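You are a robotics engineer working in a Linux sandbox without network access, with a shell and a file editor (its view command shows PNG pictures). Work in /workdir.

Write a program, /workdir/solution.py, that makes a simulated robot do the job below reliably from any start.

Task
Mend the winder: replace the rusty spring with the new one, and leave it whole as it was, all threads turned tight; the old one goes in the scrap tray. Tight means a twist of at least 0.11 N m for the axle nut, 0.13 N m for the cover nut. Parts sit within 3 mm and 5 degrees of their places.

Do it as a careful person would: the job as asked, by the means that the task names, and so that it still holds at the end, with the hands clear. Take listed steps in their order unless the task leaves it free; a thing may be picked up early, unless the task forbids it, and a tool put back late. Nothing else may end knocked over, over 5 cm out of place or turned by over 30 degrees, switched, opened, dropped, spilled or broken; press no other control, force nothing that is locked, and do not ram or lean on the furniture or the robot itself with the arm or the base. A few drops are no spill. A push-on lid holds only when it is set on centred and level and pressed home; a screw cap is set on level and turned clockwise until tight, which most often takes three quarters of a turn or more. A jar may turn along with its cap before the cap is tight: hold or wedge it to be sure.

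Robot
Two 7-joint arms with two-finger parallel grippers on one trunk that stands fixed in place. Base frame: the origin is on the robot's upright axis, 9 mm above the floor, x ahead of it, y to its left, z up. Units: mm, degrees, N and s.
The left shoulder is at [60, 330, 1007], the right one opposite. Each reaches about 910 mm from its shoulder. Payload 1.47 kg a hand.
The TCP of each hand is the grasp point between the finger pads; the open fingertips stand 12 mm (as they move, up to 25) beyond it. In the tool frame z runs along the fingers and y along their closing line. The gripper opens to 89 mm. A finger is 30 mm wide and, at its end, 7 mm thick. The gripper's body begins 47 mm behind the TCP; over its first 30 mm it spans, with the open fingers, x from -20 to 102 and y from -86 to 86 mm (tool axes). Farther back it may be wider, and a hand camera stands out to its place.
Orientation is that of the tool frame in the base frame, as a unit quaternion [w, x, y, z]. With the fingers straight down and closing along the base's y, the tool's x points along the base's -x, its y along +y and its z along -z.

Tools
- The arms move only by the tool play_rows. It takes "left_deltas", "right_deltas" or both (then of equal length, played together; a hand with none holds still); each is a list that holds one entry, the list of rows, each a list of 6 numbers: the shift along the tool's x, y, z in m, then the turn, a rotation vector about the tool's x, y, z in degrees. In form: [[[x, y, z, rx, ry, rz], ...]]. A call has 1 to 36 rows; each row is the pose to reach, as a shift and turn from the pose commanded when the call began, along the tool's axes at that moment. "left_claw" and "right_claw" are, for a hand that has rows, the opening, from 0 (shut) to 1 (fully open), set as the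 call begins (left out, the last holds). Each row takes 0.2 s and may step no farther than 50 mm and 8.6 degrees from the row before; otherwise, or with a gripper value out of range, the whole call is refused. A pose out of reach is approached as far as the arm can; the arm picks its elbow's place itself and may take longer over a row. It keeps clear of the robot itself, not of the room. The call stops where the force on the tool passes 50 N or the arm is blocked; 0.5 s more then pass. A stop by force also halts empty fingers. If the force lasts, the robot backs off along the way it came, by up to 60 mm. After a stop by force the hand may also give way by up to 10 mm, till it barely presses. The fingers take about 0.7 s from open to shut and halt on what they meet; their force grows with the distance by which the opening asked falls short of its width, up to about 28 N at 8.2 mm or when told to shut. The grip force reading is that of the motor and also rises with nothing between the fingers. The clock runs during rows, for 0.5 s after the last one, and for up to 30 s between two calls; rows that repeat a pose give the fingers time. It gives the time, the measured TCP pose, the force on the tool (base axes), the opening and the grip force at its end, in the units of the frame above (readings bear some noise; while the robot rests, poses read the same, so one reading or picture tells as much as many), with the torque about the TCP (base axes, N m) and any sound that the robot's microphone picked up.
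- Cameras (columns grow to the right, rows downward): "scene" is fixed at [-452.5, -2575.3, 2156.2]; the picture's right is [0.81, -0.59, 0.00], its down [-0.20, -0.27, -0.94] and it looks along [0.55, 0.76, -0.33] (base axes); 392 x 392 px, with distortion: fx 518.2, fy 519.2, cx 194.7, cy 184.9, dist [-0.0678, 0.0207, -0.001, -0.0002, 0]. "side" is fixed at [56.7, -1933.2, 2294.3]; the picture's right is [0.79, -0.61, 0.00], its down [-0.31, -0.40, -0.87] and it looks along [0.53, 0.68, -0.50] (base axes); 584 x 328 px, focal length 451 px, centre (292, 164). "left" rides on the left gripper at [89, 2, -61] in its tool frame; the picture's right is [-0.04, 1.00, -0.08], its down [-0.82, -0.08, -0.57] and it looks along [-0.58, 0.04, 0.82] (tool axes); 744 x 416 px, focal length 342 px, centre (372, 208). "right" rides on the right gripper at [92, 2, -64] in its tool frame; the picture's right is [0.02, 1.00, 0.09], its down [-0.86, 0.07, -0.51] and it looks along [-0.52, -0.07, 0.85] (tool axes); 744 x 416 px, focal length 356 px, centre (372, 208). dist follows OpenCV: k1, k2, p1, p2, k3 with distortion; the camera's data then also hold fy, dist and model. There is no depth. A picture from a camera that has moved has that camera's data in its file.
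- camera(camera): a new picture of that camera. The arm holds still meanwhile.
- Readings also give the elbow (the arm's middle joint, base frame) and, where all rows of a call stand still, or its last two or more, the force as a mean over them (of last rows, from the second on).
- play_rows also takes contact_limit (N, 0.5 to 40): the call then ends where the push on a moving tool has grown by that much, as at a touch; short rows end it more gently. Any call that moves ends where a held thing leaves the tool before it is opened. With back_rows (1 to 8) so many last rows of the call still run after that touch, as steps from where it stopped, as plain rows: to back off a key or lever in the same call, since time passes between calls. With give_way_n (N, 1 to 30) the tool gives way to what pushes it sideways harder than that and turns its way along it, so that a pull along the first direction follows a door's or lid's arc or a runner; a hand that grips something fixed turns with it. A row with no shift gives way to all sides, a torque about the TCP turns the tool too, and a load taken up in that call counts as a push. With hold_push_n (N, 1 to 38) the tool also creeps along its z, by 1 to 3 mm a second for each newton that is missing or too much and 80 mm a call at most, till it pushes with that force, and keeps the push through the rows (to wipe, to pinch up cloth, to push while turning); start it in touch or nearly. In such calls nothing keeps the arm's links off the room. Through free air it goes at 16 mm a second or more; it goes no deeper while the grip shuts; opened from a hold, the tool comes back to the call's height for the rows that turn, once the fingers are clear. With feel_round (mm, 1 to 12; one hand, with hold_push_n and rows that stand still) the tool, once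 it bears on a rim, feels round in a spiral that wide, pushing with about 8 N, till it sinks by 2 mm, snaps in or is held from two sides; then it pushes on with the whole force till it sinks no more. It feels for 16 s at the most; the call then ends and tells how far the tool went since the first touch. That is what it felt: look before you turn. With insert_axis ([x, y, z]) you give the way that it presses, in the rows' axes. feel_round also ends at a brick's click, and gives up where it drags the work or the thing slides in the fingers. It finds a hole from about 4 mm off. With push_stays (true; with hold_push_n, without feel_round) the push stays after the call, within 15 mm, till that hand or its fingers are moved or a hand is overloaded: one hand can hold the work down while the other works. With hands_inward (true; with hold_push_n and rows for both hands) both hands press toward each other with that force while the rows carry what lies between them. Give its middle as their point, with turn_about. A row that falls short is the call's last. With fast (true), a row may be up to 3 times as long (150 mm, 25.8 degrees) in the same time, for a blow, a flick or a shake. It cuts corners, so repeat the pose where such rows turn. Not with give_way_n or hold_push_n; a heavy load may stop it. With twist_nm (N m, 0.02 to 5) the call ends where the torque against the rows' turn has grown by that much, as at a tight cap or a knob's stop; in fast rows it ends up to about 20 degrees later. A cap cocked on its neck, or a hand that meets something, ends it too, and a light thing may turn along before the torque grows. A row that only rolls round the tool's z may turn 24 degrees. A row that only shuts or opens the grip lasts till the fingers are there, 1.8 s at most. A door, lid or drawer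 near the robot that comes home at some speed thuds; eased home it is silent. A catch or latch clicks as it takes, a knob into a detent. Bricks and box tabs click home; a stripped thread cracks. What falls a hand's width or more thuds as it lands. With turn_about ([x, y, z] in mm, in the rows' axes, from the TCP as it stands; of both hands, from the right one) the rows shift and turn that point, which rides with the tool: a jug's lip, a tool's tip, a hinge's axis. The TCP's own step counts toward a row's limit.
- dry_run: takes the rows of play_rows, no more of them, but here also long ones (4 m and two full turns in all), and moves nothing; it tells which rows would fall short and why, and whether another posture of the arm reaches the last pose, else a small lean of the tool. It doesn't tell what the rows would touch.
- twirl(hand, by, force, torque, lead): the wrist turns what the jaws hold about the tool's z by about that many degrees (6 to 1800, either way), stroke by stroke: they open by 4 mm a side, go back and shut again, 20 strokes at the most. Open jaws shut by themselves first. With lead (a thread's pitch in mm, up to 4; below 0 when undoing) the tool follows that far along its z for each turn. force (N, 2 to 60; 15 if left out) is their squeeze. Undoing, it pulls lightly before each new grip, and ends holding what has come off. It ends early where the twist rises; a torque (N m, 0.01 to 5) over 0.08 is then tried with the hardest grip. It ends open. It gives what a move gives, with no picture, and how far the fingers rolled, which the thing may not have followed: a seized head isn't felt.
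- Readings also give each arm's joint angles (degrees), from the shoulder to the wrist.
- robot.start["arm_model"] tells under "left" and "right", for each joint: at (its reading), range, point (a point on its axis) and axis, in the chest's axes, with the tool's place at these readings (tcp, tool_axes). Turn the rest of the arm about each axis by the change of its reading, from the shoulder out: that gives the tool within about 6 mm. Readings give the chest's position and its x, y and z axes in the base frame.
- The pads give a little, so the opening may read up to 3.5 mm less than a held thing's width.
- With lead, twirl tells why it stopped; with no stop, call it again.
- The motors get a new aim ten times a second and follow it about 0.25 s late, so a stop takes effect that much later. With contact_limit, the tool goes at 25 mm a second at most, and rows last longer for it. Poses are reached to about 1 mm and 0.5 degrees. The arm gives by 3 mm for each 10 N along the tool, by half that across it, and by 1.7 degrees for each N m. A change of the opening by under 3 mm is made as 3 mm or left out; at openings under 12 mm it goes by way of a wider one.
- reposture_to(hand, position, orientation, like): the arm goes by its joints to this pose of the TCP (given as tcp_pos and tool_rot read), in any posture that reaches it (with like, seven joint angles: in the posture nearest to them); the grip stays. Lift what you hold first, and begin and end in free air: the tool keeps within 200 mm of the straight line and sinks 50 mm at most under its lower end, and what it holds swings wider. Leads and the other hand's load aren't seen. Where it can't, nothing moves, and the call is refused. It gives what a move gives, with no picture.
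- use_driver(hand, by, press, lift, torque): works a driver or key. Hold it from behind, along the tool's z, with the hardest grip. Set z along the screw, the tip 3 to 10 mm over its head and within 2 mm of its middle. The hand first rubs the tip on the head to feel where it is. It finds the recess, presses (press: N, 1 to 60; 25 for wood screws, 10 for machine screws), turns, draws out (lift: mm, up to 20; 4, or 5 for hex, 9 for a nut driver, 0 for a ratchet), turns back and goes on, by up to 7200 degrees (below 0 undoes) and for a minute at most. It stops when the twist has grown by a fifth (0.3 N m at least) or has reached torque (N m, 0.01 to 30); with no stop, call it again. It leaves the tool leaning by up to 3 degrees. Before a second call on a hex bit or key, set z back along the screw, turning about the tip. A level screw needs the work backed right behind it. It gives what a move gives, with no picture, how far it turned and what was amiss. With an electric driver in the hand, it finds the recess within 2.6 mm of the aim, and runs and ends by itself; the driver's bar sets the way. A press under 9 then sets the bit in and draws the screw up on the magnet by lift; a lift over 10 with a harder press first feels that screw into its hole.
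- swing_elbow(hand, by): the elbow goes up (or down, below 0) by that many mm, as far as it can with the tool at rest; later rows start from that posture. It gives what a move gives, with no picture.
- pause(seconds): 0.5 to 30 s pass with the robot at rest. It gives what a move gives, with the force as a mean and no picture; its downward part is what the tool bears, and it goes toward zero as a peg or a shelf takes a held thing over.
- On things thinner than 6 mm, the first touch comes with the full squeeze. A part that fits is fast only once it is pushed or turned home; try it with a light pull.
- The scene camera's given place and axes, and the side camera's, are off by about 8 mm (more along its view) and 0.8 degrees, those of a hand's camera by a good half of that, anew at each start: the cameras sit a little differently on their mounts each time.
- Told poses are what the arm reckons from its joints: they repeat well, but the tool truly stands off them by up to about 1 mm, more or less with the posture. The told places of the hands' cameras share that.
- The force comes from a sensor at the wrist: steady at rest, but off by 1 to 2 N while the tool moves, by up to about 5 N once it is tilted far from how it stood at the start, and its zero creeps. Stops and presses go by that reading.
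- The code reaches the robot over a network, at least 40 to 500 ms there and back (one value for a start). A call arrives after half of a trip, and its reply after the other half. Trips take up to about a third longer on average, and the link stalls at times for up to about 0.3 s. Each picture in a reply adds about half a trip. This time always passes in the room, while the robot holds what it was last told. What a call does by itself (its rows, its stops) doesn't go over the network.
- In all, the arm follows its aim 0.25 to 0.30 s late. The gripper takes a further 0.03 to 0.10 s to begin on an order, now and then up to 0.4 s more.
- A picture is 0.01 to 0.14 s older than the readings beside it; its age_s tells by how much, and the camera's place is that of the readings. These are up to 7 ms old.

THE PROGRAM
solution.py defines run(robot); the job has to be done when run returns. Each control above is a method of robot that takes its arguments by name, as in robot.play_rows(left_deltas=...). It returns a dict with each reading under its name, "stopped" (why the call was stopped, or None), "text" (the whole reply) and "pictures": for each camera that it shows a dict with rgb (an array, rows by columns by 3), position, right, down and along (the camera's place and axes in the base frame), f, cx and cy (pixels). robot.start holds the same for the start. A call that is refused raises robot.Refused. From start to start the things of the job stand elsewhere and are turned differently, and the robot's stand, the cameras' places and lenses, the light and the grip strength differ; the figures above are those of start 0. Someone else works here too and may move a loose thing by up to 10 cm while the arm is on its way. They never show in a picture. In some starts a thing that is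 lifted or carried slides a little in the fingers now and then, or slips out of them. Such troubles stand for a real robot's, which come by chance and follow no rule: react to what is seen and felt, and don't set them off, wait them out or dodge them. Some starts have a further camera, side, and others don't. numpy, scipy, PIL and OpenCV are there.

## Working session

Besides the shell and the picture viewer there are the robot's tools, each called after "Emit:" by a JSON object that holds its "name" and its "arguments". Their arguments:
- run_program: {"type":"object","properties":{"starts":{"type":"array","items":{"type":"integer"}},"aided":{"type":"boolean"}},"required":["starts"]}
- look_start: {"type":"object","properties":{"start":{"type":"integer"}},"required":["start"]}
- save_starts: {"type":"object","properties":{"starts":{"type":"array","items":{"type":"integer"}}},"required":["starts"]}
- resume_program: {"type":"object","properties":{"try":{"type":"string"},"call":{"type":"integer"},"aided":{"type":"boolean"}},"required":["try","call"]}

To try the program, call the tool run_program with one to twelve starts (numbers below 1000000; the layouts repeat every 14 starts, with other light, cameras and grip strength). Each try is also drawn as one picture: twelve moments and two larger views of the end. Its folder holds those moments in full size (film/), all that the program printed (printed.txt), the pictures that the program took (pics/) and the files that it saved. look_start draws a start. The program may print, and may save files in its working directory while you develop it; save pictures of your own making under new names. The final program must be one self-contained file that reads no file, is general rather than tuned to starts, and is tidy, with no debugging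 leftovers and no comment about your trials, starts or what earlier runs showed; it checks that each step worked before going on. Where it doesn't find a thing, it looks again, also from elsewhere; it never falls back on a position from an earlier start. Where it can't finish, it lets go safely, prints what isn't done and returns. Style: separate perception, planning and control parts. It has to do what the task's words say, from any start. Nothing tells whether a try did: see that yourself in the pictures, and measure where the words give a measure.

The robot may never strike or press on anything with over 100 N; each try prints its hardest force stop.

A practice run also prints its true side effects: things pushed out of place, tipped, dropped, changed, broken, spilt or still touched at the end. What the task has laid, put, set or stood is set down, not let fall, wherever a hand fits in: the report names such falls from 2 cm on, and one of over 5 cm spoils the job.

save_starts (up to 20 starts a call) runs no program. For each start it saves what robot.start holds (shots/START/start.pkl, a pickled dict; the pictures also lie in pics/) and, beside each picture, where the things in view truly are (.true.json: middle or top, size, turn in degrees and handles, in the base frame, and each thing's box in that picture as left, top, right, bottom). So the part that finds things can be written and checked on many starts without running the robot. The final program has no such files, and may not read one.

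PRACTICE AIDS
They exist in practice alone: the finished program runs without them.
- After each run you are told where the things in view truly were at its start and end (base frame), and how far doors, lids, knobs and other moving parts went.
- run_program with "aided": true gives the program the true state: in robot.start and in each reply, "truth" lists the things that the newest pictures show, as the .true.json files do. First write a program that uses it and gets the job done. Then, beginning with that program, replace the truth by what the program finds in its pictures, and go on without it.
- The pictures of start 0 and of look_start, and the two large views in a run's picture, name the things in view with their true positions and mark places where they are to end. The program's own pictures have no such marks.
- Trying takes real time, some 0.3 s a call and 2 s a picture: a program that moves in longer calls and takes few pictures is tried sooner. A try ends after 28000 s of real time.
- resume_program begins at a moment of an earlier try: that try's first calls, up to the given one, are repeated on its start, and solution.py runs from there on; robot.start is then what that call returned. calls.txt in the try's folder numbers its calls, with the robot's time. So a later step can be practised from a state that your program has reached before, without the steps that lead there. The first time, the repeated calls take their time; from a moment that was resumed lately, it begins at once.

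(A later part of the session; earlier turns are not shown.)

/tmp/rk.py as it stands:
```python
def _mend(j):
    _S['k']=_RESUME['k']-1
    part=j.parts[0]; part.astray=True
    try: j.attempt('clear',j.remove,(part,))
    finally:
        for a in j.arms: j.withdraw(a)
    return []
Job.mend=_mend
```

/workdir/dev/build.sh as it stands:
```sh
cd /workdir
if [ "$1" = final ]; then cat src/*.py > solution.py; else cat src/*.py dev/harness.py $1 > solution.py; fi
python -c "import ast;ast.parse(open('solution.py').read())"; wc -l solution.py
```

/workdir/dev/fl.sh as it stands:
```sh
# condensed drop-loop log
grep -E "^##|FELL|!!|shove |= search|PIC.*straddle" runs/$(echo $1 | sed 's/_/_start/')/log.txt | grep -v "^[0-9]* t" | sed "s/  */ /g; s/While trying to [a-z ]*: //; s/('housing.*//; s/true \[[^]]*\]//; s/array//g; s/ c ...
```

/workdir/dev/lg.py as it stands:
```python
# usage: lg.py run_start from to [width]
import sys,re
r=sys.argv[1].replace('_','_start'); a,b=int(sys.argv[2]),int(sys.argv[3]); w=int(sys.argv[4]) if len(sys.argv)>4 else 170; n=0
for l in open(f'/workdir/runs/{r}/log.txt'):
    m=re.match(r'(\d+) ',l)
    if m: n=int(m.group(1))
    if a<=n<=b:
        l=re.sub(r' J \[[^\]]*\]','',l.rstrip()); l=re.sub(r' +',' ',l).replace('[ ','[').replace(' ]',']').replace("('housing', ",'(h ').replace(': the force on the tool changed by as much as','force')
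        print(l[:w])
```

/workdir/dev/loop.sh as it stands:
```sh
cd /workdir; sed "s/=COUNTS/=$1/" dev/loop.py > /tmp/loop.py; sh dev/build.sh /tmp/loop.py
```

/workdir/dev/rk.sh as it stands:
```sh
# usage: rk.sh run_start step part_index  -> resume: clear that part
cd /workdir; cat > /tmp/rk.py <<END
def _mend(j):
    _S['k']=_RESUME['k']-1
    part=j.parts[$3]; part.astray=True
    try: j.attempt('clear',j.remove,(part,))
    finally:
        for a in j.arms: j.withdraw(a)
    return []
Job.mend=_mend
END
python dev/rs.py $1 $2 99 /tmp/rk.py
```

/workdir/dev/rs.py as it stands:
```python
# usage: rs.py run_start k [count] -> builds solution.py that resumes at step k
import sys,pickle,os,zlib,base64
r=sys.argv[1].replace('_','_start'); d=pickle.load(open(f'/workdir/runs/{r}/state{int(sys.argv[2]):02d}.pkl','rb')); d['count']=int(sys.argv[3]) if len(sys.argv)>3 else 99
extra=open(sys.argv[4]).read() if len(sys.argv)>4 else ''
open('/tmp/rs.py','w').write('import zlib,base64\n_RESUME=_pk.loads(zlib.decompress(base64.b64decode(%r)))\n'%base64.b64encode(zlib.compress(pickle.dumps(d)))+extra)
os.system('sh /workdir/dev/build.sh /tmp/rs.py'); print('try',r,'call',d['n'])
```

Emit:
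{"name": "resume_program", "arguments": {"try": "049_start1", "call": 72, "aided": true}}

```text
start 1: the program ran to its end; ended at 140 s after 5 calls; force stops 0; side effects: none; picture: runs/050_start1/film.png
truly, at the start (base frame, mm): new spring middle [654.0, -69.0, 758.0], turned -44.0 degrees; winder cover middle [730.0, 93.0, 789.0], turned -88.0 degrees; cover nut middle [687.0, 154.0, 797.0], turned -88.0 degrees; cover nut middle [773.0, 33.0, 797.0], turned -88.0 degrees; winder scrap top [719.0, -176.0, 756.0], turned -83.0 degrees; scrap tray middle [719.0, -176.0, 764.0], turned -83.0 degrees; winder work board middle [690.0, 92.0, 749.0], turned -88.0 degrees; winder housing middle [730.0, 93.0, 777.0], turned -88.0 degrees
truly, at the end (base frame, mm): new spring middle [654.0, -69.0, 758.0], turned -44.0 degrees; winder cover middle [730.0, 93.0, 789.0], turned -88.0 degrees; cover nut middle [664.0, 167.0, 758.0], turned -126.0 degrees; cover nut middle [774.0, 33.0, 797.0], turned -88.0 degrees; winder scrap top [719.0, -176.0, 756.0], turned -83.0 degrees; scrap tray middle [719.0, -176.0, 764.0], turned -83.0 degrees; winder work board middle [690.0, 92.0, 749.0], turned -88.0 degrees; winder housing middle [730.0, 93.0, 777.0], turned -88.0 degrees
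[t140 c77] The winder is mended and the rusty spring is in the scrap tray.
```

```bash
cd /workdir && sed -i "s/j.attempt('clear',j.remove,(part,))/j.attempt('clear',lambda p:(j.find(p),j.park(j.pick_loose(p,j.arms))),(part,))/" dev/rk.sh && sh dev/rk.sh 049_1 3 0
```

```text
2104 solution.py
try 049_start1 call 72
```

Emit:
{"name": "resume_program", "arguments": {"try": "049_start1", "call": 72, "aided": true}}

```text
start 1: the program ran to its end; ended at 191 s after 33 calls; force stops 0; side effects: none; picture: runs/051_start1/film.png
truly, at the start (base frame, mm): new spring middle [654.0, -69.0, 758.0], turned -44.0 degrees; winder cover middle [730.0, 93.0, 789.0], turned -88.0 degrees; cover nut middle [687.0, 154.0, 797.0], turned -88.0 degrees; cover nut middle [773.0, 33.0, 797.0], turned -88.0 degrees; winder scrap top [719.0, -176.0, 756.0], turned -83.0 degrees; scrap tray middle [719.0, -176.0, 764.0], turned -83.0 degrees; winder work board middle [690.0, 92.0, 749.0], turned -88.0 degrees; winder housing middle [730.0, 93.0, 777.0], turned -88.0 degrees
truly, at the end (base frame, mm): new spring middle [654.0, -69.0, 758.0], turned -44.0 degrees; winder cover middle [731.0, 93.0, 789.0], turned -88.0 degrees; cover nut middle [631.0, 205.0, 758.0], turned -127.0 degrees; winder scrap top [719.0, -176.0, 756.0], turned -83.0 degrees; scrap tray middle [719.0, -176.0, 764.0], turned -83.0 degrees; winder work board middle [690.0, 92.0, 749.0], turned -88.0 degrees; winder housing middle [731.0, 93.0, 777.0], turned -88.0 degrees
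[t191 c105] The winder is mended and the rusty spring is in the scrap tray.
```

```bash
cd /workdir && python dev/lg.py 051_1 72 100 170; sh dev/rk.sh 049_1 12 3
```

```text
73 t135 L move<go<view_of [632.9 181.3 913.4] y-15.8 l20.0 g88.7 F [-0.4 -0.1 0.4] Tz0.00
74 PIC v001 view_of<find<<lambda> (h [730.0, 93.0, 777.0], -88.0, 0)
75 t137 L move<go<view_of [630.9 250.2 913.4] y-9.2 l20.0 g88.7 F [0.1 -0.2 -0.4] Tz0.02
76 PIC v002 view_of<find<<lambda> (h [730.0, 93.0, 777.0], -88.0, 0)
 = search cover nut [664. 167.8 747.8] y0.0 l0.0 true [664. 167. 752.] y-126 tilt 180 ERR [0. 0.8 -4.2]
 grip L 54 y-48 t0 room-1.0
 grip R 99 y-18 t45 room-1.2
 shove plan_freeing (array([656.3, 175.5, 787.2]), 'y135 l0', array([-7.8, 29. , 0.]))
77 t142 L move<go<shove [656.5 175.6 842.9] y135.3 l0.4 g0.0 F [-0.1 0. 0.1] Tz0.00
78 t146 L slide<shove<pick_loose [656.8 175.5 788.] y135.2 l0.4 g0.0 F [-0.2 -0.1 0.8] Tz0.00 STOP 17 force was asked; the comma
79 t150 L drag<shove<pick_loose [650. 203.5 787.8] y135.0 l0.4 g0.0 F [0.2 -1.5 4.] Tz-0.01
80 t153 L slide<shove<pick_loose [649.5 204.5 840.1] y135.1 l0.3 g0.0 F [-0.1 0. -0.3] Tz0.00
!! While trying to clear: the fingers had no room round the cover nut.
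81 t157 L move<go<view_of [615.2 191.7 885.3] y-15.1 l19.6 g88.7 F [-0.1 -0.4 -0.4] Tz0.03
82 t158 L slide<move<go [615.1 191.5 888.4] y-15.1 l19.6 g88.7 F [0.2 -0.2 -0.3] Tz0.01
83 PIC v003 view_of<find<<lambda> (h [731.0, 93.0, 777.0], -88.0, 0)
84 t159 L move<go<view_of [612.7 261.7 887.9] y-8.1 l20.0 g88.7 F [-0.1 -0.5 -0.1] Tz0.03
85 PIC v004 view_of<find<<lambda> (h [731.0, 93.0, 777.0], -88.0, 0)
 = search cover nut [658.3 192.6 747.7] y0.0 l0.0 true [658. 193. 752.] y-127 tilt 180 ERR [0.3 -0.4 -4.3]
 grip L 3 y-28 t0 room8.5
 grip R 30 y12 t25 room3.9
86 t163 L move<go<straddle [658.4 192.3 823.6] y-28.0 l0.3 g28.8 F [-0.1 0. -0.1] Tz0.00
87 PIC v005 straddle<pick<pick_loose (h [731.0, 93.0, 777.0], -88.0, 0)
!! While trying to clear: the cover nut lies the other way up.
88 t164 L grip<free_hand<_mend [658.3 192.3 823.8] y-28.0 l0.3 g38.1 F [-0.1 0. -0.1] Tz0.00
89 t166 L slide<free_hand<_mend [658.2 192.3 843.5] y-28.0 l0.3 g38.1 F [-0.3 0. -0.4] Tz0.00
90 t168 L move<go<view_of [608.2 214.5 888.5] y-12.7 l20.0 g88.3 F [0.2 -0.1 -0.4] Tz0.00
91 PIC v006 view_of<find<<lambda> (h [731.0, 93.0, 777.0], -88.0, 0)
92 t170 L move<go<view_of [606.9 283.6 888.2] y-5.9 l20.1 g88.3 F [0.2 -0.6 -0.2] Tz0.04
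93 PIC v007 view_of<find<<lambda> (h [731.0, 93.0, 777.0], -88.0, 0)
 = search^ cover nut [658.1 192.8 750.4] y0.0 l0.0 true [658. 193. 752.] y-127 tilt 180 ERR [0.1 -0.2 -1.6]
 grip L 3 y-18 t0 room5.0
 grip R 30 y12 t25 room4.0
94 t173 L move<go<straddle [658.3 193.3 823.6] y-18.1 l0.3 g28.5 F [-0.3 0.2 0.1] Tz0.00
95 PIC v008 straddle<pick<pick_loose (h [731.0, 93.0, 777.0], -88.0, 0)
 = spot10 z750 cover nut [657.9 193.1 750.4] y0.0 l0.0 true [658. 193. 752.] y-127 tilt 180 ERR [-0.1 0.1 -1.6]
 = measure cover nut [657.9 193.1 750.4] y0.0 l0.0 true [658. 193. 752.] y-127 tilt 180 ERR [-0.1 0.1 -1.6]
96 t174 L move<straddle<pick [658.1 193.2 815.9] y-18.1 l0.3 g28.5 F [-0.1 0.1 -0.1] Tz0.00
97 t177 L slide<straddle<pick [658. 192.8 778.] y-18.1 l0.2 g28.5 F [-0.2 0. 0.1] Tz0.00
98 t178 L grip<close_on<pick [658. 192.8 778.1] y-18.1 l0.2 g28.5 F [-0.2 0.1 0.1] Tz0.00
99 t180 L grip<close_on<pick [658. 192.8 778.1] y-18.1 l0.2 g18.9 F [-0.2 0.1 0.1] Tz0.00
100 t180 L slide<draw_up<pick [657.8 192.8 788.4] y-18.1 l0.3 g18.9 F [-0.1 -0.2 -0.1] Tz-0.01
 spot cover nut [630.4 205. 750.4]
2104 solution.py
try 049_start1 call 433
```

Emit:
{"name": "resume_program", "arguments": {"try": "049_start1", "call": 433, "aided": true}}

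```text
start 1: the program ran to its end; ended at 810 s after 25 calls; force stops 0; side effects: none; picture: runs/052_start1/film.png
truly, at the start (base frame, mm): new spring middle [654.0, -69.0, 758.0], turned -44.0 degrees; winder cover middle [730.0, 93.0, 789.0], turned -88.0 degrees; cover nut middle [687.0, 154.0, 797.0], turned -88.0 degrees; cover nut middle [773.0, 33.0, 797.0], turned -88.0 degrees; winder scrap top [719.0, -176.0, 756.0], turned -83.0 degrees; scrap tray middle [719.0, -176.0, 764.0], turned -83.0 degrees; winder work board middle [690.0, 92.0, 749.0], turned -88.0 degrees; winder housing middle [730.0, 93.0, 777.0], turned -88.0 degrees
truly, at the end (base frame, mm): new spring middle [654.0, -69.0, 758.0], turned -44.0 degrees; strap reel middle [605.0, 114.0, 765.0], turned -92.0 degrees; guide roller middle [703.0, 41.0, 768.0], turned -126.0 degrees; guide roller middle [734.0, 43.0, 768.0], turned -90.0 degrees; winder cover middle [731.0, 270.0, 773.0], turned -88.0 degrees; axle nut middle [610.0, 31.0, 757.0], turned 165.0 degrees; cover nut middle [636.0, -9.0, 758.0], turned -35.0 degrees; rusty spring middle [730.0, 115.0, 762.0], turned -88.0 degrees; winder scrap top [719.0, -176.0, 756.0], turned -83.0 degrees; scrap tray middle [719.0, -176.0, 764.0], turned -83.0 degrees; winder work board middle [690.0, 92.0, 749.0], turned -88.0 degrees; winder housing middle [731.0, 93.0, 777.0], turned -88.0 degrees
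[t810 c458] The winder is mended and the rusty spring is in the scrap tray.
```

```bash
cd /workdir && python dev/lg.py 052_1 433 460 170
```

```text
434 t761 L move<go<view_of [679.2 135.1 913.] y-18.3 l19.9 g88.7 F [-0.2 -0.2 -0.6] Tz0.03
435 PIC v001 view_of<find<<lambda> (h [731.0, 93.0, 777.0], -88.0, 0)
436 t763 L move<go<view_of [676.3 205.3 913.5] y-12.6 l19.9 g88.7 F [-0.1 -0.4 -0.7] Tz0.04
437 PIC v002 view_of<find<<lambda> (h [731.0, 93.0, 777.0], -88.0, 0)
 = search axle nut [692.9 59.5 753.8] y0.1 l0.0 true [693. 59. 755.5] y105 tilt 0 ERR [-0.1 0.5 -1.7]
 grip L 62 y-88 t20 room0.2
 grip R 93 y82 t15 room-2.4
 shove plan_freeing (array([692.2, 64.5, 793.7]), 'y15 l30', array([43.5, 11.6, 0.]))
438 t770 L move<go<shove [692.1 64.6 836.4] y15.0 l30.2 g0.0 F [-0.2 -0.6 -1.] Tz0.06
439 t773 L slide<shove<pick_loose [692.5 64.7 795.1] y15.0 l30.1 g0.0 F [0.1 -0.7 -0.8] Tz0.07 STOP 13 force was asked; the comma
440 t777 L drag<shove<pick_loose [736.2 75.5 794.9] y15.0 l30.3 g0.0 F [-2.4 -1.1 5.8] Tz0.07
441 t779 L slide<shove<pick_loose [736. 76.5 831.7] y15.0 l30.1 g0.0 F [-0.1 -0.9 -1.3] Tz0.08
!! While trying to clear: the fingers had no room round the axle nut.
442 t781 L move<go<view_of [648.4 90. 886.4] y-23.0 l20.0 g88.7 F [0. -0.4 -0.5] Tz0.04
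443 t782 L slide<move<go [648.4 90.4 891.8] y-23.0 l20.0 g88.7 F [-0.4 -0.5 -0.7] Tz0.05
444 PIC v003 view_of<find<<lambda> (h [731.0, 93.0, 777.0], -88.0, 0)
445 t785 L move<go<view_of [645.7 159.2 892.] y-17.2 l19.9 g88.7 F [-0.4 -0.6 -0.4] Tz0.05
446 PIC v004 view_of<find<<lambda> (h [731.0, 93.0, 777.0], -88.0, 0)
 = search axle nut [737.3 71.7 753.1] y0.1 l0.0 true [737. 72. 755.5] y105 tilt 0 ERR [0.3 -0.3 -2.4]
 grip L 32 y-88 t20 room4.3
 grip R 108 y42 t20 room-3.2
447 t789 L move<go<straddle [737.2 74.4 826.7] y-87.9 l19.9 g31.9 F [-0.5 -0.2 -0.1] Tz0.04
448 PIC v005 straddle<pick<pick_loose (h [731.0, 93.0, 777.0], -88.0, 0)
 = spot10 z753 axle nut [736.7 72.5 753.1] y0.0 l0.0 true [737. 72. 755.5] y105 tilt 0 ERR [-0.3 0.5 -2.4]
 = measure axle nut [736.7 72.5 753.1] y0.0 l0.0 true [737. 72. 755.5] y105 tilt 0 ERR [-0.3 0.5 -2.4]
449 t790 L move<straddle<pick [736.5 75.5 819.5] y-87.9 l19.9 g31.9 F [-0.6 -0.1 -0.2] Tz0.05
450 t792 L slide<straddle<pick [736.2 75. 783.8] y-87.9 l19.9 g31.9 F [-0.4 0. 0.1] Tz0.04
451 t794 L grip<close_on<pick [736.3 75.1 784.1] y-87.9 l19.9 g31.9 F [-0.4 0.1 -0.1] Tz0.05
452 t795 L grip<close_on<pick [736.3 75.2 784.2] y-87.9 l19.9 g23.2 F [-0.4 0.1 0.2] Tz0.03
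453 t796 L slide<draw_up<pick [736.8 75.4 794.] y-87.9 l19.9 g23.2 F [-0.8 0.1 -0.2] Tz0.05
 spot axle nut [609.4 31. 750.4]
454 t799 L move<go<lay_down [606.9 33. 838.3] y-28.5 l19.9 g23.2 F [0.4 -0.4 -0.6] Tz0.02
455 t803 L slide<lay_down<park [607.1 32.2 780.5] y-28.6 l19.9 g23.2 F [-0.4 -0.2 -0.2] Tz0.04 STOP 18 force was asked; the comma
456 t804 L grip<release<lay_down [607.1 32.2 780.5] y-28.6 l19.9 g32.5 F [-0.1 -0.3 -0.4] Tz0.04
457 t806 L move<release<lay_down [607.2 32.5 837.5] y-28.7 l19.9 g32.5 F [-0.3 -0.6 -0.6] Tz0.05
458 t810 L move<rest<withdraw [619.8 330.3 977.5] y0.2 l0.3 g88.7 F [-0.3 -0.3 -0.5] Tz0.01
!! The winder is mended and the rusty spring is in the scrap tray.
```

```bash
cd /workdir && sh dev/loop.sh "[3,0,0,6,0,0,0]"
```

```text
2142 solution.py
```

Emit:
{"name": "run_program", "arguments": {"starts": [4,6,8,9,10,11,12,13], "aided": true}}

```text
start 4: the program ran to its end; ended at 702 s after 379 calls; force stops 0; side effects: none; picture: runs/053_start4/film.png
truly, at the start (base frame, mm): new spring middle [821.0, -20.0, 747.0], turned -89.0 degrees; winder cover middle [720.0, 97.0, 779.0], turned -90.0 degrees; cover nut middle [679.0, 159.0, 786.0], turned -90.0 degrees; cover nut middle [761.0, 35.0, 788.0], turned -132.0 degrees; winder scrap top [692.0, -150.0, 745.0], turned -98.0 degrees; scrap tray middle [692.0, -150.0, 753.0], turned -98.0 degrees; winder work board middle [680.0, 97.0, 738.0], turned -90.0 degrees
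truly, at the end (base frame, mm): new spring middle [821.0, -20.0, 747.0], turned -89.0 degrees; strap reel middle [720.0, 119.0, 770.0], turned -90.0 degrees; guide roller middle [690.0, 47.0, 757.0], turned -90.0 degrees; guide roller middle [722.0, 47.0, 757.0], turned -90.0 degrees; winder cover middle [721.0, 276.0, 763.0], turned -90.0 degrees; axle nut middle [590.0, 104.0, 747.0], turned 153.0 degrees; cover nut middle [613.0, 190.0, 747.0], turned -101.0 degrees; cover nut middle [589.0, 26.0, 747.0], turned 160.0 degrees; winder scrap top [692.0, -150.0, 745.0], turned -98.0 degrees; winder work board middle [680.0, 97.0, 738.0], turned -90.0 degrees; winder housing middle [720.0, 97.0, 766.0], turned -90.0 degrees; scrap tray middle [692.0, -150.0, 753.0], turned -98.0 degrees; shutter winder leaflet middle [968.0, 132.0, 859.0], turned -93.0 degrees
|cove 90 0 90 |axle 0 0 0 180 0 0

start 6: the program ran to its end; ended at 700 s after 344 calls; force stops 0; side effects: none; picture: runs/053_start6/film.png
truly, at the start (base frame, mm): new spring middle [645.0, 82.0, 744.0], turned 133.0 degrees; winder cover middle [737.0, 119.0, 775.0], turned -87.0 degrees; cover nut middle [692.0, 178.0, 783.0], turned -87.0 degrees; cover nut middle [782.0, 59.0, 784.0], turned -8.0 degrees; winder scrap top [756.0, -132.0, 742.0], turned -88.0 degrees; winder work board middle [697.0, 116.0, 735.0], turned -87.0 degrees; winder housing middle [737.0, 119.0, 763.0], turned -87.0 degrees
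truly, at the end (base frame, mm): new spring middle [646.0, 82.0, 744.0], turned 133.0 degrees; strap reel middle [736.0, 141.0, 767.0], turned -87.0 degrees; guide roller middle [710.0, 67.0, 754.0], turned -89.0 degrees; guide roller middle [742.0, 69.0, 754.0], turned -90.0 degrees; winder cover middle [732.0, 296.0, 759.0], turned -86.0 degrees; axle nut middle [674.0, 18.0, 743.0], turned 30.0 degrees; cover nut middle [633.0, 223.0, 744.0], turned -32.0 degrees; cover nut middle [598.0, 41.0, 744.0], turned -118.0 degrees; winder scrap top [756.0, -132.0, 742.0], turned -88.0 degrees; winder work board middle [697.0, 116.0, 735.0], turned -87.0 degrees; winder housing middle [737.0, 119.0, 763.0], turned -86.0 degrees; scrap tray middle [756.0, -132.0, 750.0], turned -88.0 degrees; shutter winder leaflet middle [1018.0, 131.0, 855.0], turned -85.0 degrees
|cove 0 0 0 |axle 0 0 0 0 0 0

start 8: the program ran to its end; ended at 915 s after 473 calls; force stops 0; side effects: none; picture: runs/053_start8/film.png
truly, at the start (base frame, mm): new spring middle [766.0, 14.0, 748.0], turned 176.0 degrees; winder cover middle [736.0, 135.0, 780.0], turned -94.0 degrees; cover nut middle [699.0, 200.0, 788.0], turned -58.0 degrees; cover nut middle [773.0, 71.0, 788.0], turned -92.0 degrees; winder scrap top [685.0, -117.0, 746.0], turned 164.0 degrees; winder work board middle [696.0, 138.0, 739.0], turned -94.0 degrees; scrap tray middle [685.0, -117.0, 754.0], turned 164.0 degrees; winder housing middle [736.0, 135.0, 767.0], turned -94.0 degrees
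truly, at the end (base frame, mm): new spring middle [767.0, 14.0, 748.0], turned 176.0 degrees; strap reel middle [617.0, 155.0, 755.0], turned -94.0 degrees; guide roller middle [703.0, 87.0, 758.0], turned -89.0 degrees; guide roller middle [735.0, 84.0, 758.0], turned -94.0 degrees; winder cover middle [751.0, 321.0, 764.0], turned -94.0 degrees; axle nut middle [669.0, 139.0, 748.0], turned -126.0 degrees; cover nut middle [682.0, 227.0, 748.0], turned 108.0 degrees; cover nut middle [665.0, -17.0, 748.0], turned 128.0 degrees; rusty spring middle [737.0, 157.0, 752.0], turned -95.0 degrees; winder scrap top [685.0, -117.0, 746.0], turned 164.0 degrees; winder work board middle [696.0, 137.0, 739.0], turned -94.0 degrees; winder housing middle [736.0, 135.0, 767.0], turned -94.0 degrees; scrap tray middle [685.0, -117.0, 754.0], turned 164.0 degrees; shutter winder leaflet middle [1012.0, 38.0, 860.0], turned -100.0 degrees
|cove 0 0 0 |axle 0 0 0 0 0 FAIL(v98)

start 9: the program ran to its end; ended at 1062 s after 331 calls; force stops 0; side effects: winder axle nut on the floor; picture: runs/053_start9/film.png
truly, at the start (base frame, mm): new spring middle [624.0, 75.0, 752.0], turned -121.0 degrees; winder cover middle [745.0, 123.0, 784.0], turned -83.0 degrees; cover nut middle [697.0, 180.0, 792.0], turned 61.0 degrees; cover nut middle [793.0, 66.0, 791.0], turned 52.0 degrees; winder scrap top [744.0, -140.0, 750.0], turned 168.0 degrees; winder work board middle [705.0, 118.0, 743.0], turned -83.0 degrees; winder housing middle [745.0, 123.0, 771.0], turned -83.0 degrees
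truly, at the end (base frame, mm): new spring middle [625.0, 75.0, 752.0], turned -121.0 degrees; strap reel middle [744.0, 145.0, 775.0], turned -81.0 degrees; winder cover middle [740.0, 302.0, 767.0], turned -90.0 degrees; cover nut middle [664.0, 218.0, 752.0], turned -151.0 degrees; cover nut middle [626.0, -77.0, 752.0], turned -60.0 degrees; winder scrap top [745.0, -140.0, 750.0], turned 168.0 degrees; winder housing middle [746.0, 123.0, 771.0], turned -83.0 degrees; winder work board middle [706.0, 118.0, 743.0], turned -83.0 degrees; scrap tray middle [745.0, -140.0, 758.0], turned 168.0 degrees; shutter winder leaflet middle [1028.0, 114.0, 864.0], turned -78.0 degrees
|cove 0 0 0 |axle 180 None FAIL(v64)

start 10: the program ran to its end; ended at 749 s after 368 calls; force stops 0; side effects: none; picture: runs/053_start10/film.png
truly, at the start (base frame, mm): new spring middle [792.0, -5.0, 742.0], turned -175.0 degrees; winder cover middle [728.0, 117.0, 773.0], turned -95.0 degrees; cover nut middle [692.0, 183.0, 781.0], turned 130.0 degrees; winder scrap top [678.0, -137.0, 740.0], turned -5.0 degrees; winder work board middle [688.0, 121.0, 733.0], turned -95.0 degrees; winder housing middle [728.0, 117.0, 761.0], turned -95.0 degrees; scrap tray middle [678.0, -137.0, 748.0], turned -5.0 degrees
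truly, at the end (base frame, mm): new spring middle [792.0, -5.0, 742.0], turned -175.0 degrees; strap reel middle [730.0, 139.0, 765.0], turned -93.0 degrees; guide roller middle [694.0, 70.0, 752.0], turned -94.0 degrees; guide roller middle [726.0, 67.0, 752.0], turned -94.0 degrees; winder cover middle [728.0, 294.0, 757.0], turned -95.0 degrees; axle nut middle [587.0, -1.0, 741.0], turned 107.0 degrees; cover nut middle [622.0, 209.0, 742.0], turned -54.0 degrees; cover nut middle [597.0, 46.0, 742.0], turned -93.0 degrees; winder scrap top [678.0, -137.0, 740.0], turned -5.0 degrees; scrap tray middle [678.0, -137.0, 748.0], turned -5.0 degrees; winder work board middle [688.0, 121.0, 733.0], turned -95.0 degrees; winder housing middle [728.0, 117.0, 761.0], turned -95.0 degrees; shutter winder leaflet middle [1023.0, -35.0, 853.0], turned -114.0 degrees
|cove 0 0 0 |axle 0 0 180 0 0 0

start 11: the program ran to its end; ended at 612 s after 346 calls; force stops 0; side effects: none; picture: runs/053_start11/film.png
truly, at the start (base frame, mm): new spring middle [694.0, -20.0, 758.0], turned 87.0 degrees; winder cover middle [723.0, 113.0, 789.0], turned -88.0 degrees; cover nut middle [680.0, 173.0, 797.0], turned -88.0 degrees; cover nut middle [766.0, 53.0, 798.0], turned 100.0 degrees; winder scrap top [732.0, -128.0, 756.0], turned 104.0 degrees; scrap tray middle [732.0, -128.0, 764.0], turned 104.0 degrees; winder work board middle [683.0, 112.0, 749.0], turned -88.0 degrees; winder housing middle [723.0, 113.0, 777.0], turned -88.0 degrees
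truly, at the end (base frame, mm): new spring middle [694.0, -20.0, 758.0], turned 87.0 degrees; strap reel middle [722.0, 135.0, 781.0], turned -89.0 degrees; guide roller middle [695.0, 62.0, 768.0], turned -88.0 degrees; guide roller middle [727.0, 63.0, 768.0], turned -88.0 degrees; winder cover middle [723.0, 317.0, 773.0], turned -88.0 degrees; axle nut middle [590.0, 36.0, 757.0], turned -33.0 degrees; cover nut middle [692.0, 214.0, 758.0], turned -34.0 degrees; winder scrap top [732.0, -128.0, 756.0], turned 104.0 degrees; winder work board middle [683.0, 112.0, 749.0], turned -88.0 degrees; winder housing middle [723.0, 113.0, 777.0], turned -88.0 degrees; scrap tray middle [732.0, -128.0, 764.0], turned 104.0 degrees; shutter winder leaflet middle [1027.0, 84.0, 870.0], turned -104.0 degrees
|cove 0 0 0 |axle 0 20 0 0 0 0

start 12: the program ran to its end; ended at 808 s after 408 calls; force stops 0; side effects: none; picture: runs/053_start12/film.png
truly, at the start (base frame, mm): new spring middle [697.0, -51.0, 759.0], turned -119.0 degrees; winder cover middle [734.0, 114.0, 790.0], turned -87.0 degrees; cover nut middle [689.0, 173.0, 798.0], turned 9.0 degrees; cover nut middle [778.0, 54.0, 799.0], turned 3.0 degrees; winder scrap top [748.0, -139.0, 757.0], turned 19.0 degrees; scrap tray middle [748.0, -139.0, 765.0], turned 19.0 degrees; winder work board middle [694.0, 112.0, 750.0], turned -87.0 degrees; winder housing middle [734.0, 114.0, 778.0], turned -87.0 degrees
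truly, at the end (base frame, mm): new spring middle [697.0, -51.0, 759.0], turned -119.0 degrees; strap reel middle [607.0, 121.0, 766.0], turned -88.0 degrees; guide roller middle [707.0, 62.0, 769.0], turned -96.0 degrees; guide roller middle [738.0, 64.0, 769.0], turned -88.0 degrees; winder cover middle [734.0, 290.0, 774.0], turned -87.0 degrees; axle nut middle [589.0, 37.0, 758.0], turned -64.0 degrees; cover nut middle [615.0, 3.0, 759.0], turned -97.0 degrees; cover nut middle [633.0, -32.0, 759.0], turned -134.0 degrees; rusty spring middle [732.0, 136.0, 763.0], turned -87.0 degrees; winder scrap top [748.0, -139.0, 757.0], turned 19.0 degrees; winder work board middle [694.0, 112.0, 750.0], turned -87.0 degrees; winder housing middle [734.0, 114.0, 778.0], turned -87.0 degrees; scrap tray middle [748.0, -139.0, 765.0], turned 19.0 degrees; shutter winder leaflet middle [1018.0, 29.0, 870.0], turned -78.0 degrees
|cove 0 180 0 |axle 0 0 0 90 0 0

start 13: the program ran to its end; ended at 603 s after 337 calls; force stops 0; side effects: none; picture: runs/053_start13/film.png
truly, at the start (base frame, mm): new spring middle [662.0, -58.0, 746.0], turned 169.0 degrees; winder cover middle [715.0, 73.0, 778.0], turned -93.0 degrees; cover nut middle [677.0, 137.0, 786.0], turned -109.0 degrees; cover nut middle [753.0, 9.0, 787.0], turned -128.0 degrees; winder scrap top [713.0, -182.0, 744.0], turned 50.0 degrees; winder work board middle [675.0, 75.0, 737.0], turned -93.0 degrees; scrap tray middle [713.0, -182.0, 752.0], turned 50.0 degrees; winder housing middle [715.0, 73.0, 765.0], turned -93.0 degrees
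truly, at the end (base frame, mm): new spring middle [662.0, -58.0, 746.0], turned 169.0 degrees; strap reel middle [716.0, 95.0, 769.0], turned -93.0 degrees; guide roller middle [683.0, 24.0, 756.0], turned -94.0 degrees; guide roller middle [715.0, 23.0, 756.0], turned -94.0 degrees; winder cover middle [664.0, 252.0, 762.0], turned -93.0 degrees; axle nut middle [598.0, -36.0, 746.0], turned -27.0 degrees; cover nut middle [739.0, 188.0, 746.0], turned 168.0 degrees; cover nut middle [611.0, -100.0, 746.0], turned 119.0 degrees; winder scrap top [713.0, -182.0, 744.0], turned 50.0 degrees; winder work board middle [675.0, 75.0, 737.0], turned -93.0 degrees; winder housing middle [715.0, 73.0, 765.0], turned -93.0 degrees; scrap tray middle [713.0, -182.0, 752.0], turned 50.0 degrees
|cove 0 0 0 |axle 0 0 0 0 45 0
```

```bash
cd /workdir && sh dev/fl.sh 053_8 1100 | tail -5; echo; sh dev/fl.sh 053_9 500 | tail -3; grep DROP runs/053_start9/log.txt | tail -2
```

```text
## 12 take off the reel call 228 ;232 PIC v034 str ;
## 13 take off the axle nut call 242 ; shove plan_freeing (([699. , 121.1, 785.6]), 'y90 l20', ([60., 0., 0.])) ;!! the fingers had no room round the axle nut. ; = search axle nut [719.9 116.9 746.4] y0.0 l0.0  y-109 tilt 0 ERR [-0.1 -1.1 -0.1] ; shove plan_freeing (([719.9, 116.9, 782.1]), 'y-15 l0', ([13. , -7.5, 0. ])) ;!! the fingers had no room round the axle nut. ; = search axle nut [731.9 110.1 745.7] y0.0 l0.0  y-109 tilt 0 ERR [-0.1 -0.9 -0.8] ;263 PIC v041 str ;!! the axle nut lay in the housing. ; = search axle nut [628.9 72.2 741.2] y0.0 l0.0  y-110 tilt 0 ERR [-1.1 -0.8 -1.3] ;278 PIC v044 str ;
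## 14 drop axle nut call 286 ; FELL axle nut 0 [84.1 -91.7 0.4] ; = search axle nut [640. 77.8 742.3] y-0.0 l0.0  y-135 tilt 0 ERR [0. -0.2 -0.2] ;292 PIC v047 str ;
## 15 drop axle nut call 299 ; FELL axle nut 0 [84. -90.7 0.4] ; = search axle nut [640.4 76.9 741.8] y0.0 l0.0  y-131 tilt 0 ERR [-0.6 -1.1 -0.7] ;305 PIC v050 str ;
## 16 drop axle nut call 313 ; FELL axle nut 0 [18.6 -72.1 0.4] ; = search axle nut [664.1 141. 742.5] y-0.0 l0.0  y-122 tilt 0 ERR [0.1 -1. -0. ] ; shove plan_freeing None ; shove plan_freeing None ;319 PIC v053 str ;!! a finger met something beside the axle nut. ; = search axle nut [663.8 140.5 741.4] y0.0 l0.0  y-122 tilt 0 ERR [-0.2 -1.5 -1.1] ; shove plan_freeing None ; shove plan_freeing None ;329 PIC v056 str ;!! a finger met something beside the axle nut. ; = search axle nut [664.8 140.2 741.1] y0.0 l0.0  y-123 tilt 0 ERR [-0.2 -0.8 -1.4] ; shove plan_freeing None ; shove plan_freeing None ;339 PIC v059 str ;!! a finger met something beside the axle nut. ; = search axle nut [664.5 140. 740.8] y0.0 l0.0  y-123 tilt 0 ERR [-0.5 -1. -1.7] ; shove plan_freeing None ; shove plan_freeing None ;349 PIC v062 str ;!! a finger met something beside the axle nut. ; = search axle nut [664.8 140.2 741.9] y0.0 l0.0  y-123 tilt 0 ERR [-0.2 -0.8 -0.6] ; shove plan_freeing None ; shove plan_freeing None ;359 PIC v065 str ;!! a finger met something beside the axle nut. ; = search axle nut [664.

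## 9 drop axle nut call 209 ;213 PIC v027 str ;
## 10 drop axle nut call 221 ; FELL axle nut 180 [-21.8 -29.5 31.1] ; = search axle nut [712.5 162.7 775.9] y-0.1 l0.0  y174 tilt 180 ERR [0.5 -0.3 -1.6] ; shove plan_freeing (([712.5, 162.7, 811.7]), 'y30 l0', ([-52., -30., 0.])) ;!! the fingers had no room round the axle nut. ;(none x6)  = search_ axle nut [671.5 131.2 751.3] y-40.0 l90.0  y52 tilt 90 ERR [0.5 -0.8 -0.2] ; shove pinch w23 tips13 y-40 l0 ;!! the fingers missed the axle nut. ;(none x6)  = search_ axle nut [674.8 131.7 749.3] y-4
## 11 drop axle nut call 279 ; FELL axle nut None None ;(none x107) !! FAILURE the axle nut is nowhere to be seen ;!! The winder is mended and the rusty spring is in the scrap tray. ;
   DROP axle nut at [ 0.   0.  56.9]
   DROP axle nut at [  83.5 -145.6   56.9]
```

```bash
cd /workdir && sh dev/build.sh final && python dev/lint.py; md5sum solution.py; cp solution.py dev/solution_v3.py; cat src/a_base.py | head -60; cat src/c_view.py | sed -n 1,200p | grep -n "def \|class " 
```

```text
1990 solution.py
b1113f9e54473c33beecd8e4e2a31298  solution.py
"""Mend the winder: swap its rusty spring for the new one and scrap the old one.

The arm nearer to the winder takes it apart and builds it up again; the other arm
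fetches and delivers what lies beyond the first one's reach. Units: mm, degrees, N, N m.
"""
import contextlib
import copy
import itertools
import math
from dataclasses import dataclass, replace

import cv2
import numpy as np
from scipy.spatial.transform import Rotation

# ======================================================================================
# Geometry
# ======================================================================================

UP = np.array([0.0, 0.0, 1.0])


def rotation(vector):
    """The matrix of a rotation vector in degrees."""
    return cv2.Rodrigues(np.radians(np.asarray(vector, float)))[0]


def rotation_vector(matrix):
    return Rotation.from_matrix(matrix).as_rotvec(degrees=True)


def tipping(axis):
    """The shortest rotation that takes the vertical to an axis."""
    return Rotation.from_quat([*np.cross(UP, axis), 1 + axis[2] + 1e-9]).as_matrix()


def heading(vector):
    return math.degrees(math.atan2(vector[1], vector[0]))


def wrapped(angle, period=360.0):
    return (angle + period / 2) % period - period / 2


def apart(a, b):
    """The level distance between points."""
    return np.linalg.norm(np.asarray(a)[..., :2] - np.asarray(b)[..., :2], axis=-1)


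def beside(point, a, b):
    """The level distance of a point from the straight way between two others."""
    way = (b - a) * (1, 1, 0)
    return apart(point, a + way * np.clip((point - a) @ way / max(way @ way, 1e-6), 0, 1))


class Pose:
    """A frame, given by its origin p and its axes R."""

    def __init__(self, p=(0, 0, 0), R=None):
        self.p = np.array(p, float)
6:def camera_pose(picture):
11:class View:
14:    def __init__(self, picture, tool, gap, mount):
23:    def remounted(self, mount):
29:    def without(self, *solids):
38:    def without_fingers(self, margin=0.8):
41:    def project(self, points):
45:    def on_level(self, pixel, z):
50:    def shows(self, pixels):
55:    def colours(self, pixels):
61:class EdgeMatch:
64:    def __init__(self, view, outline, pose, reach):
92:    def misfit(self, view, outline, pose):
97:def grain(image, faint):
107:class GrainMatch:
111:    def __init__(self, view, places):
118:    def scores(self, outline, pose):
130:def fit_edges(scene, spread, reaches):
140:    def misfit(at):
159:class Sighting:
165:def fit_pose(views, outline, guess, spread, reaches=(6, 4, 2.5, 2)):
172:def fit_silhouette(view, mask, corners, guess):
175:    def drawn(points):
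179:    def overlap(pose):
```

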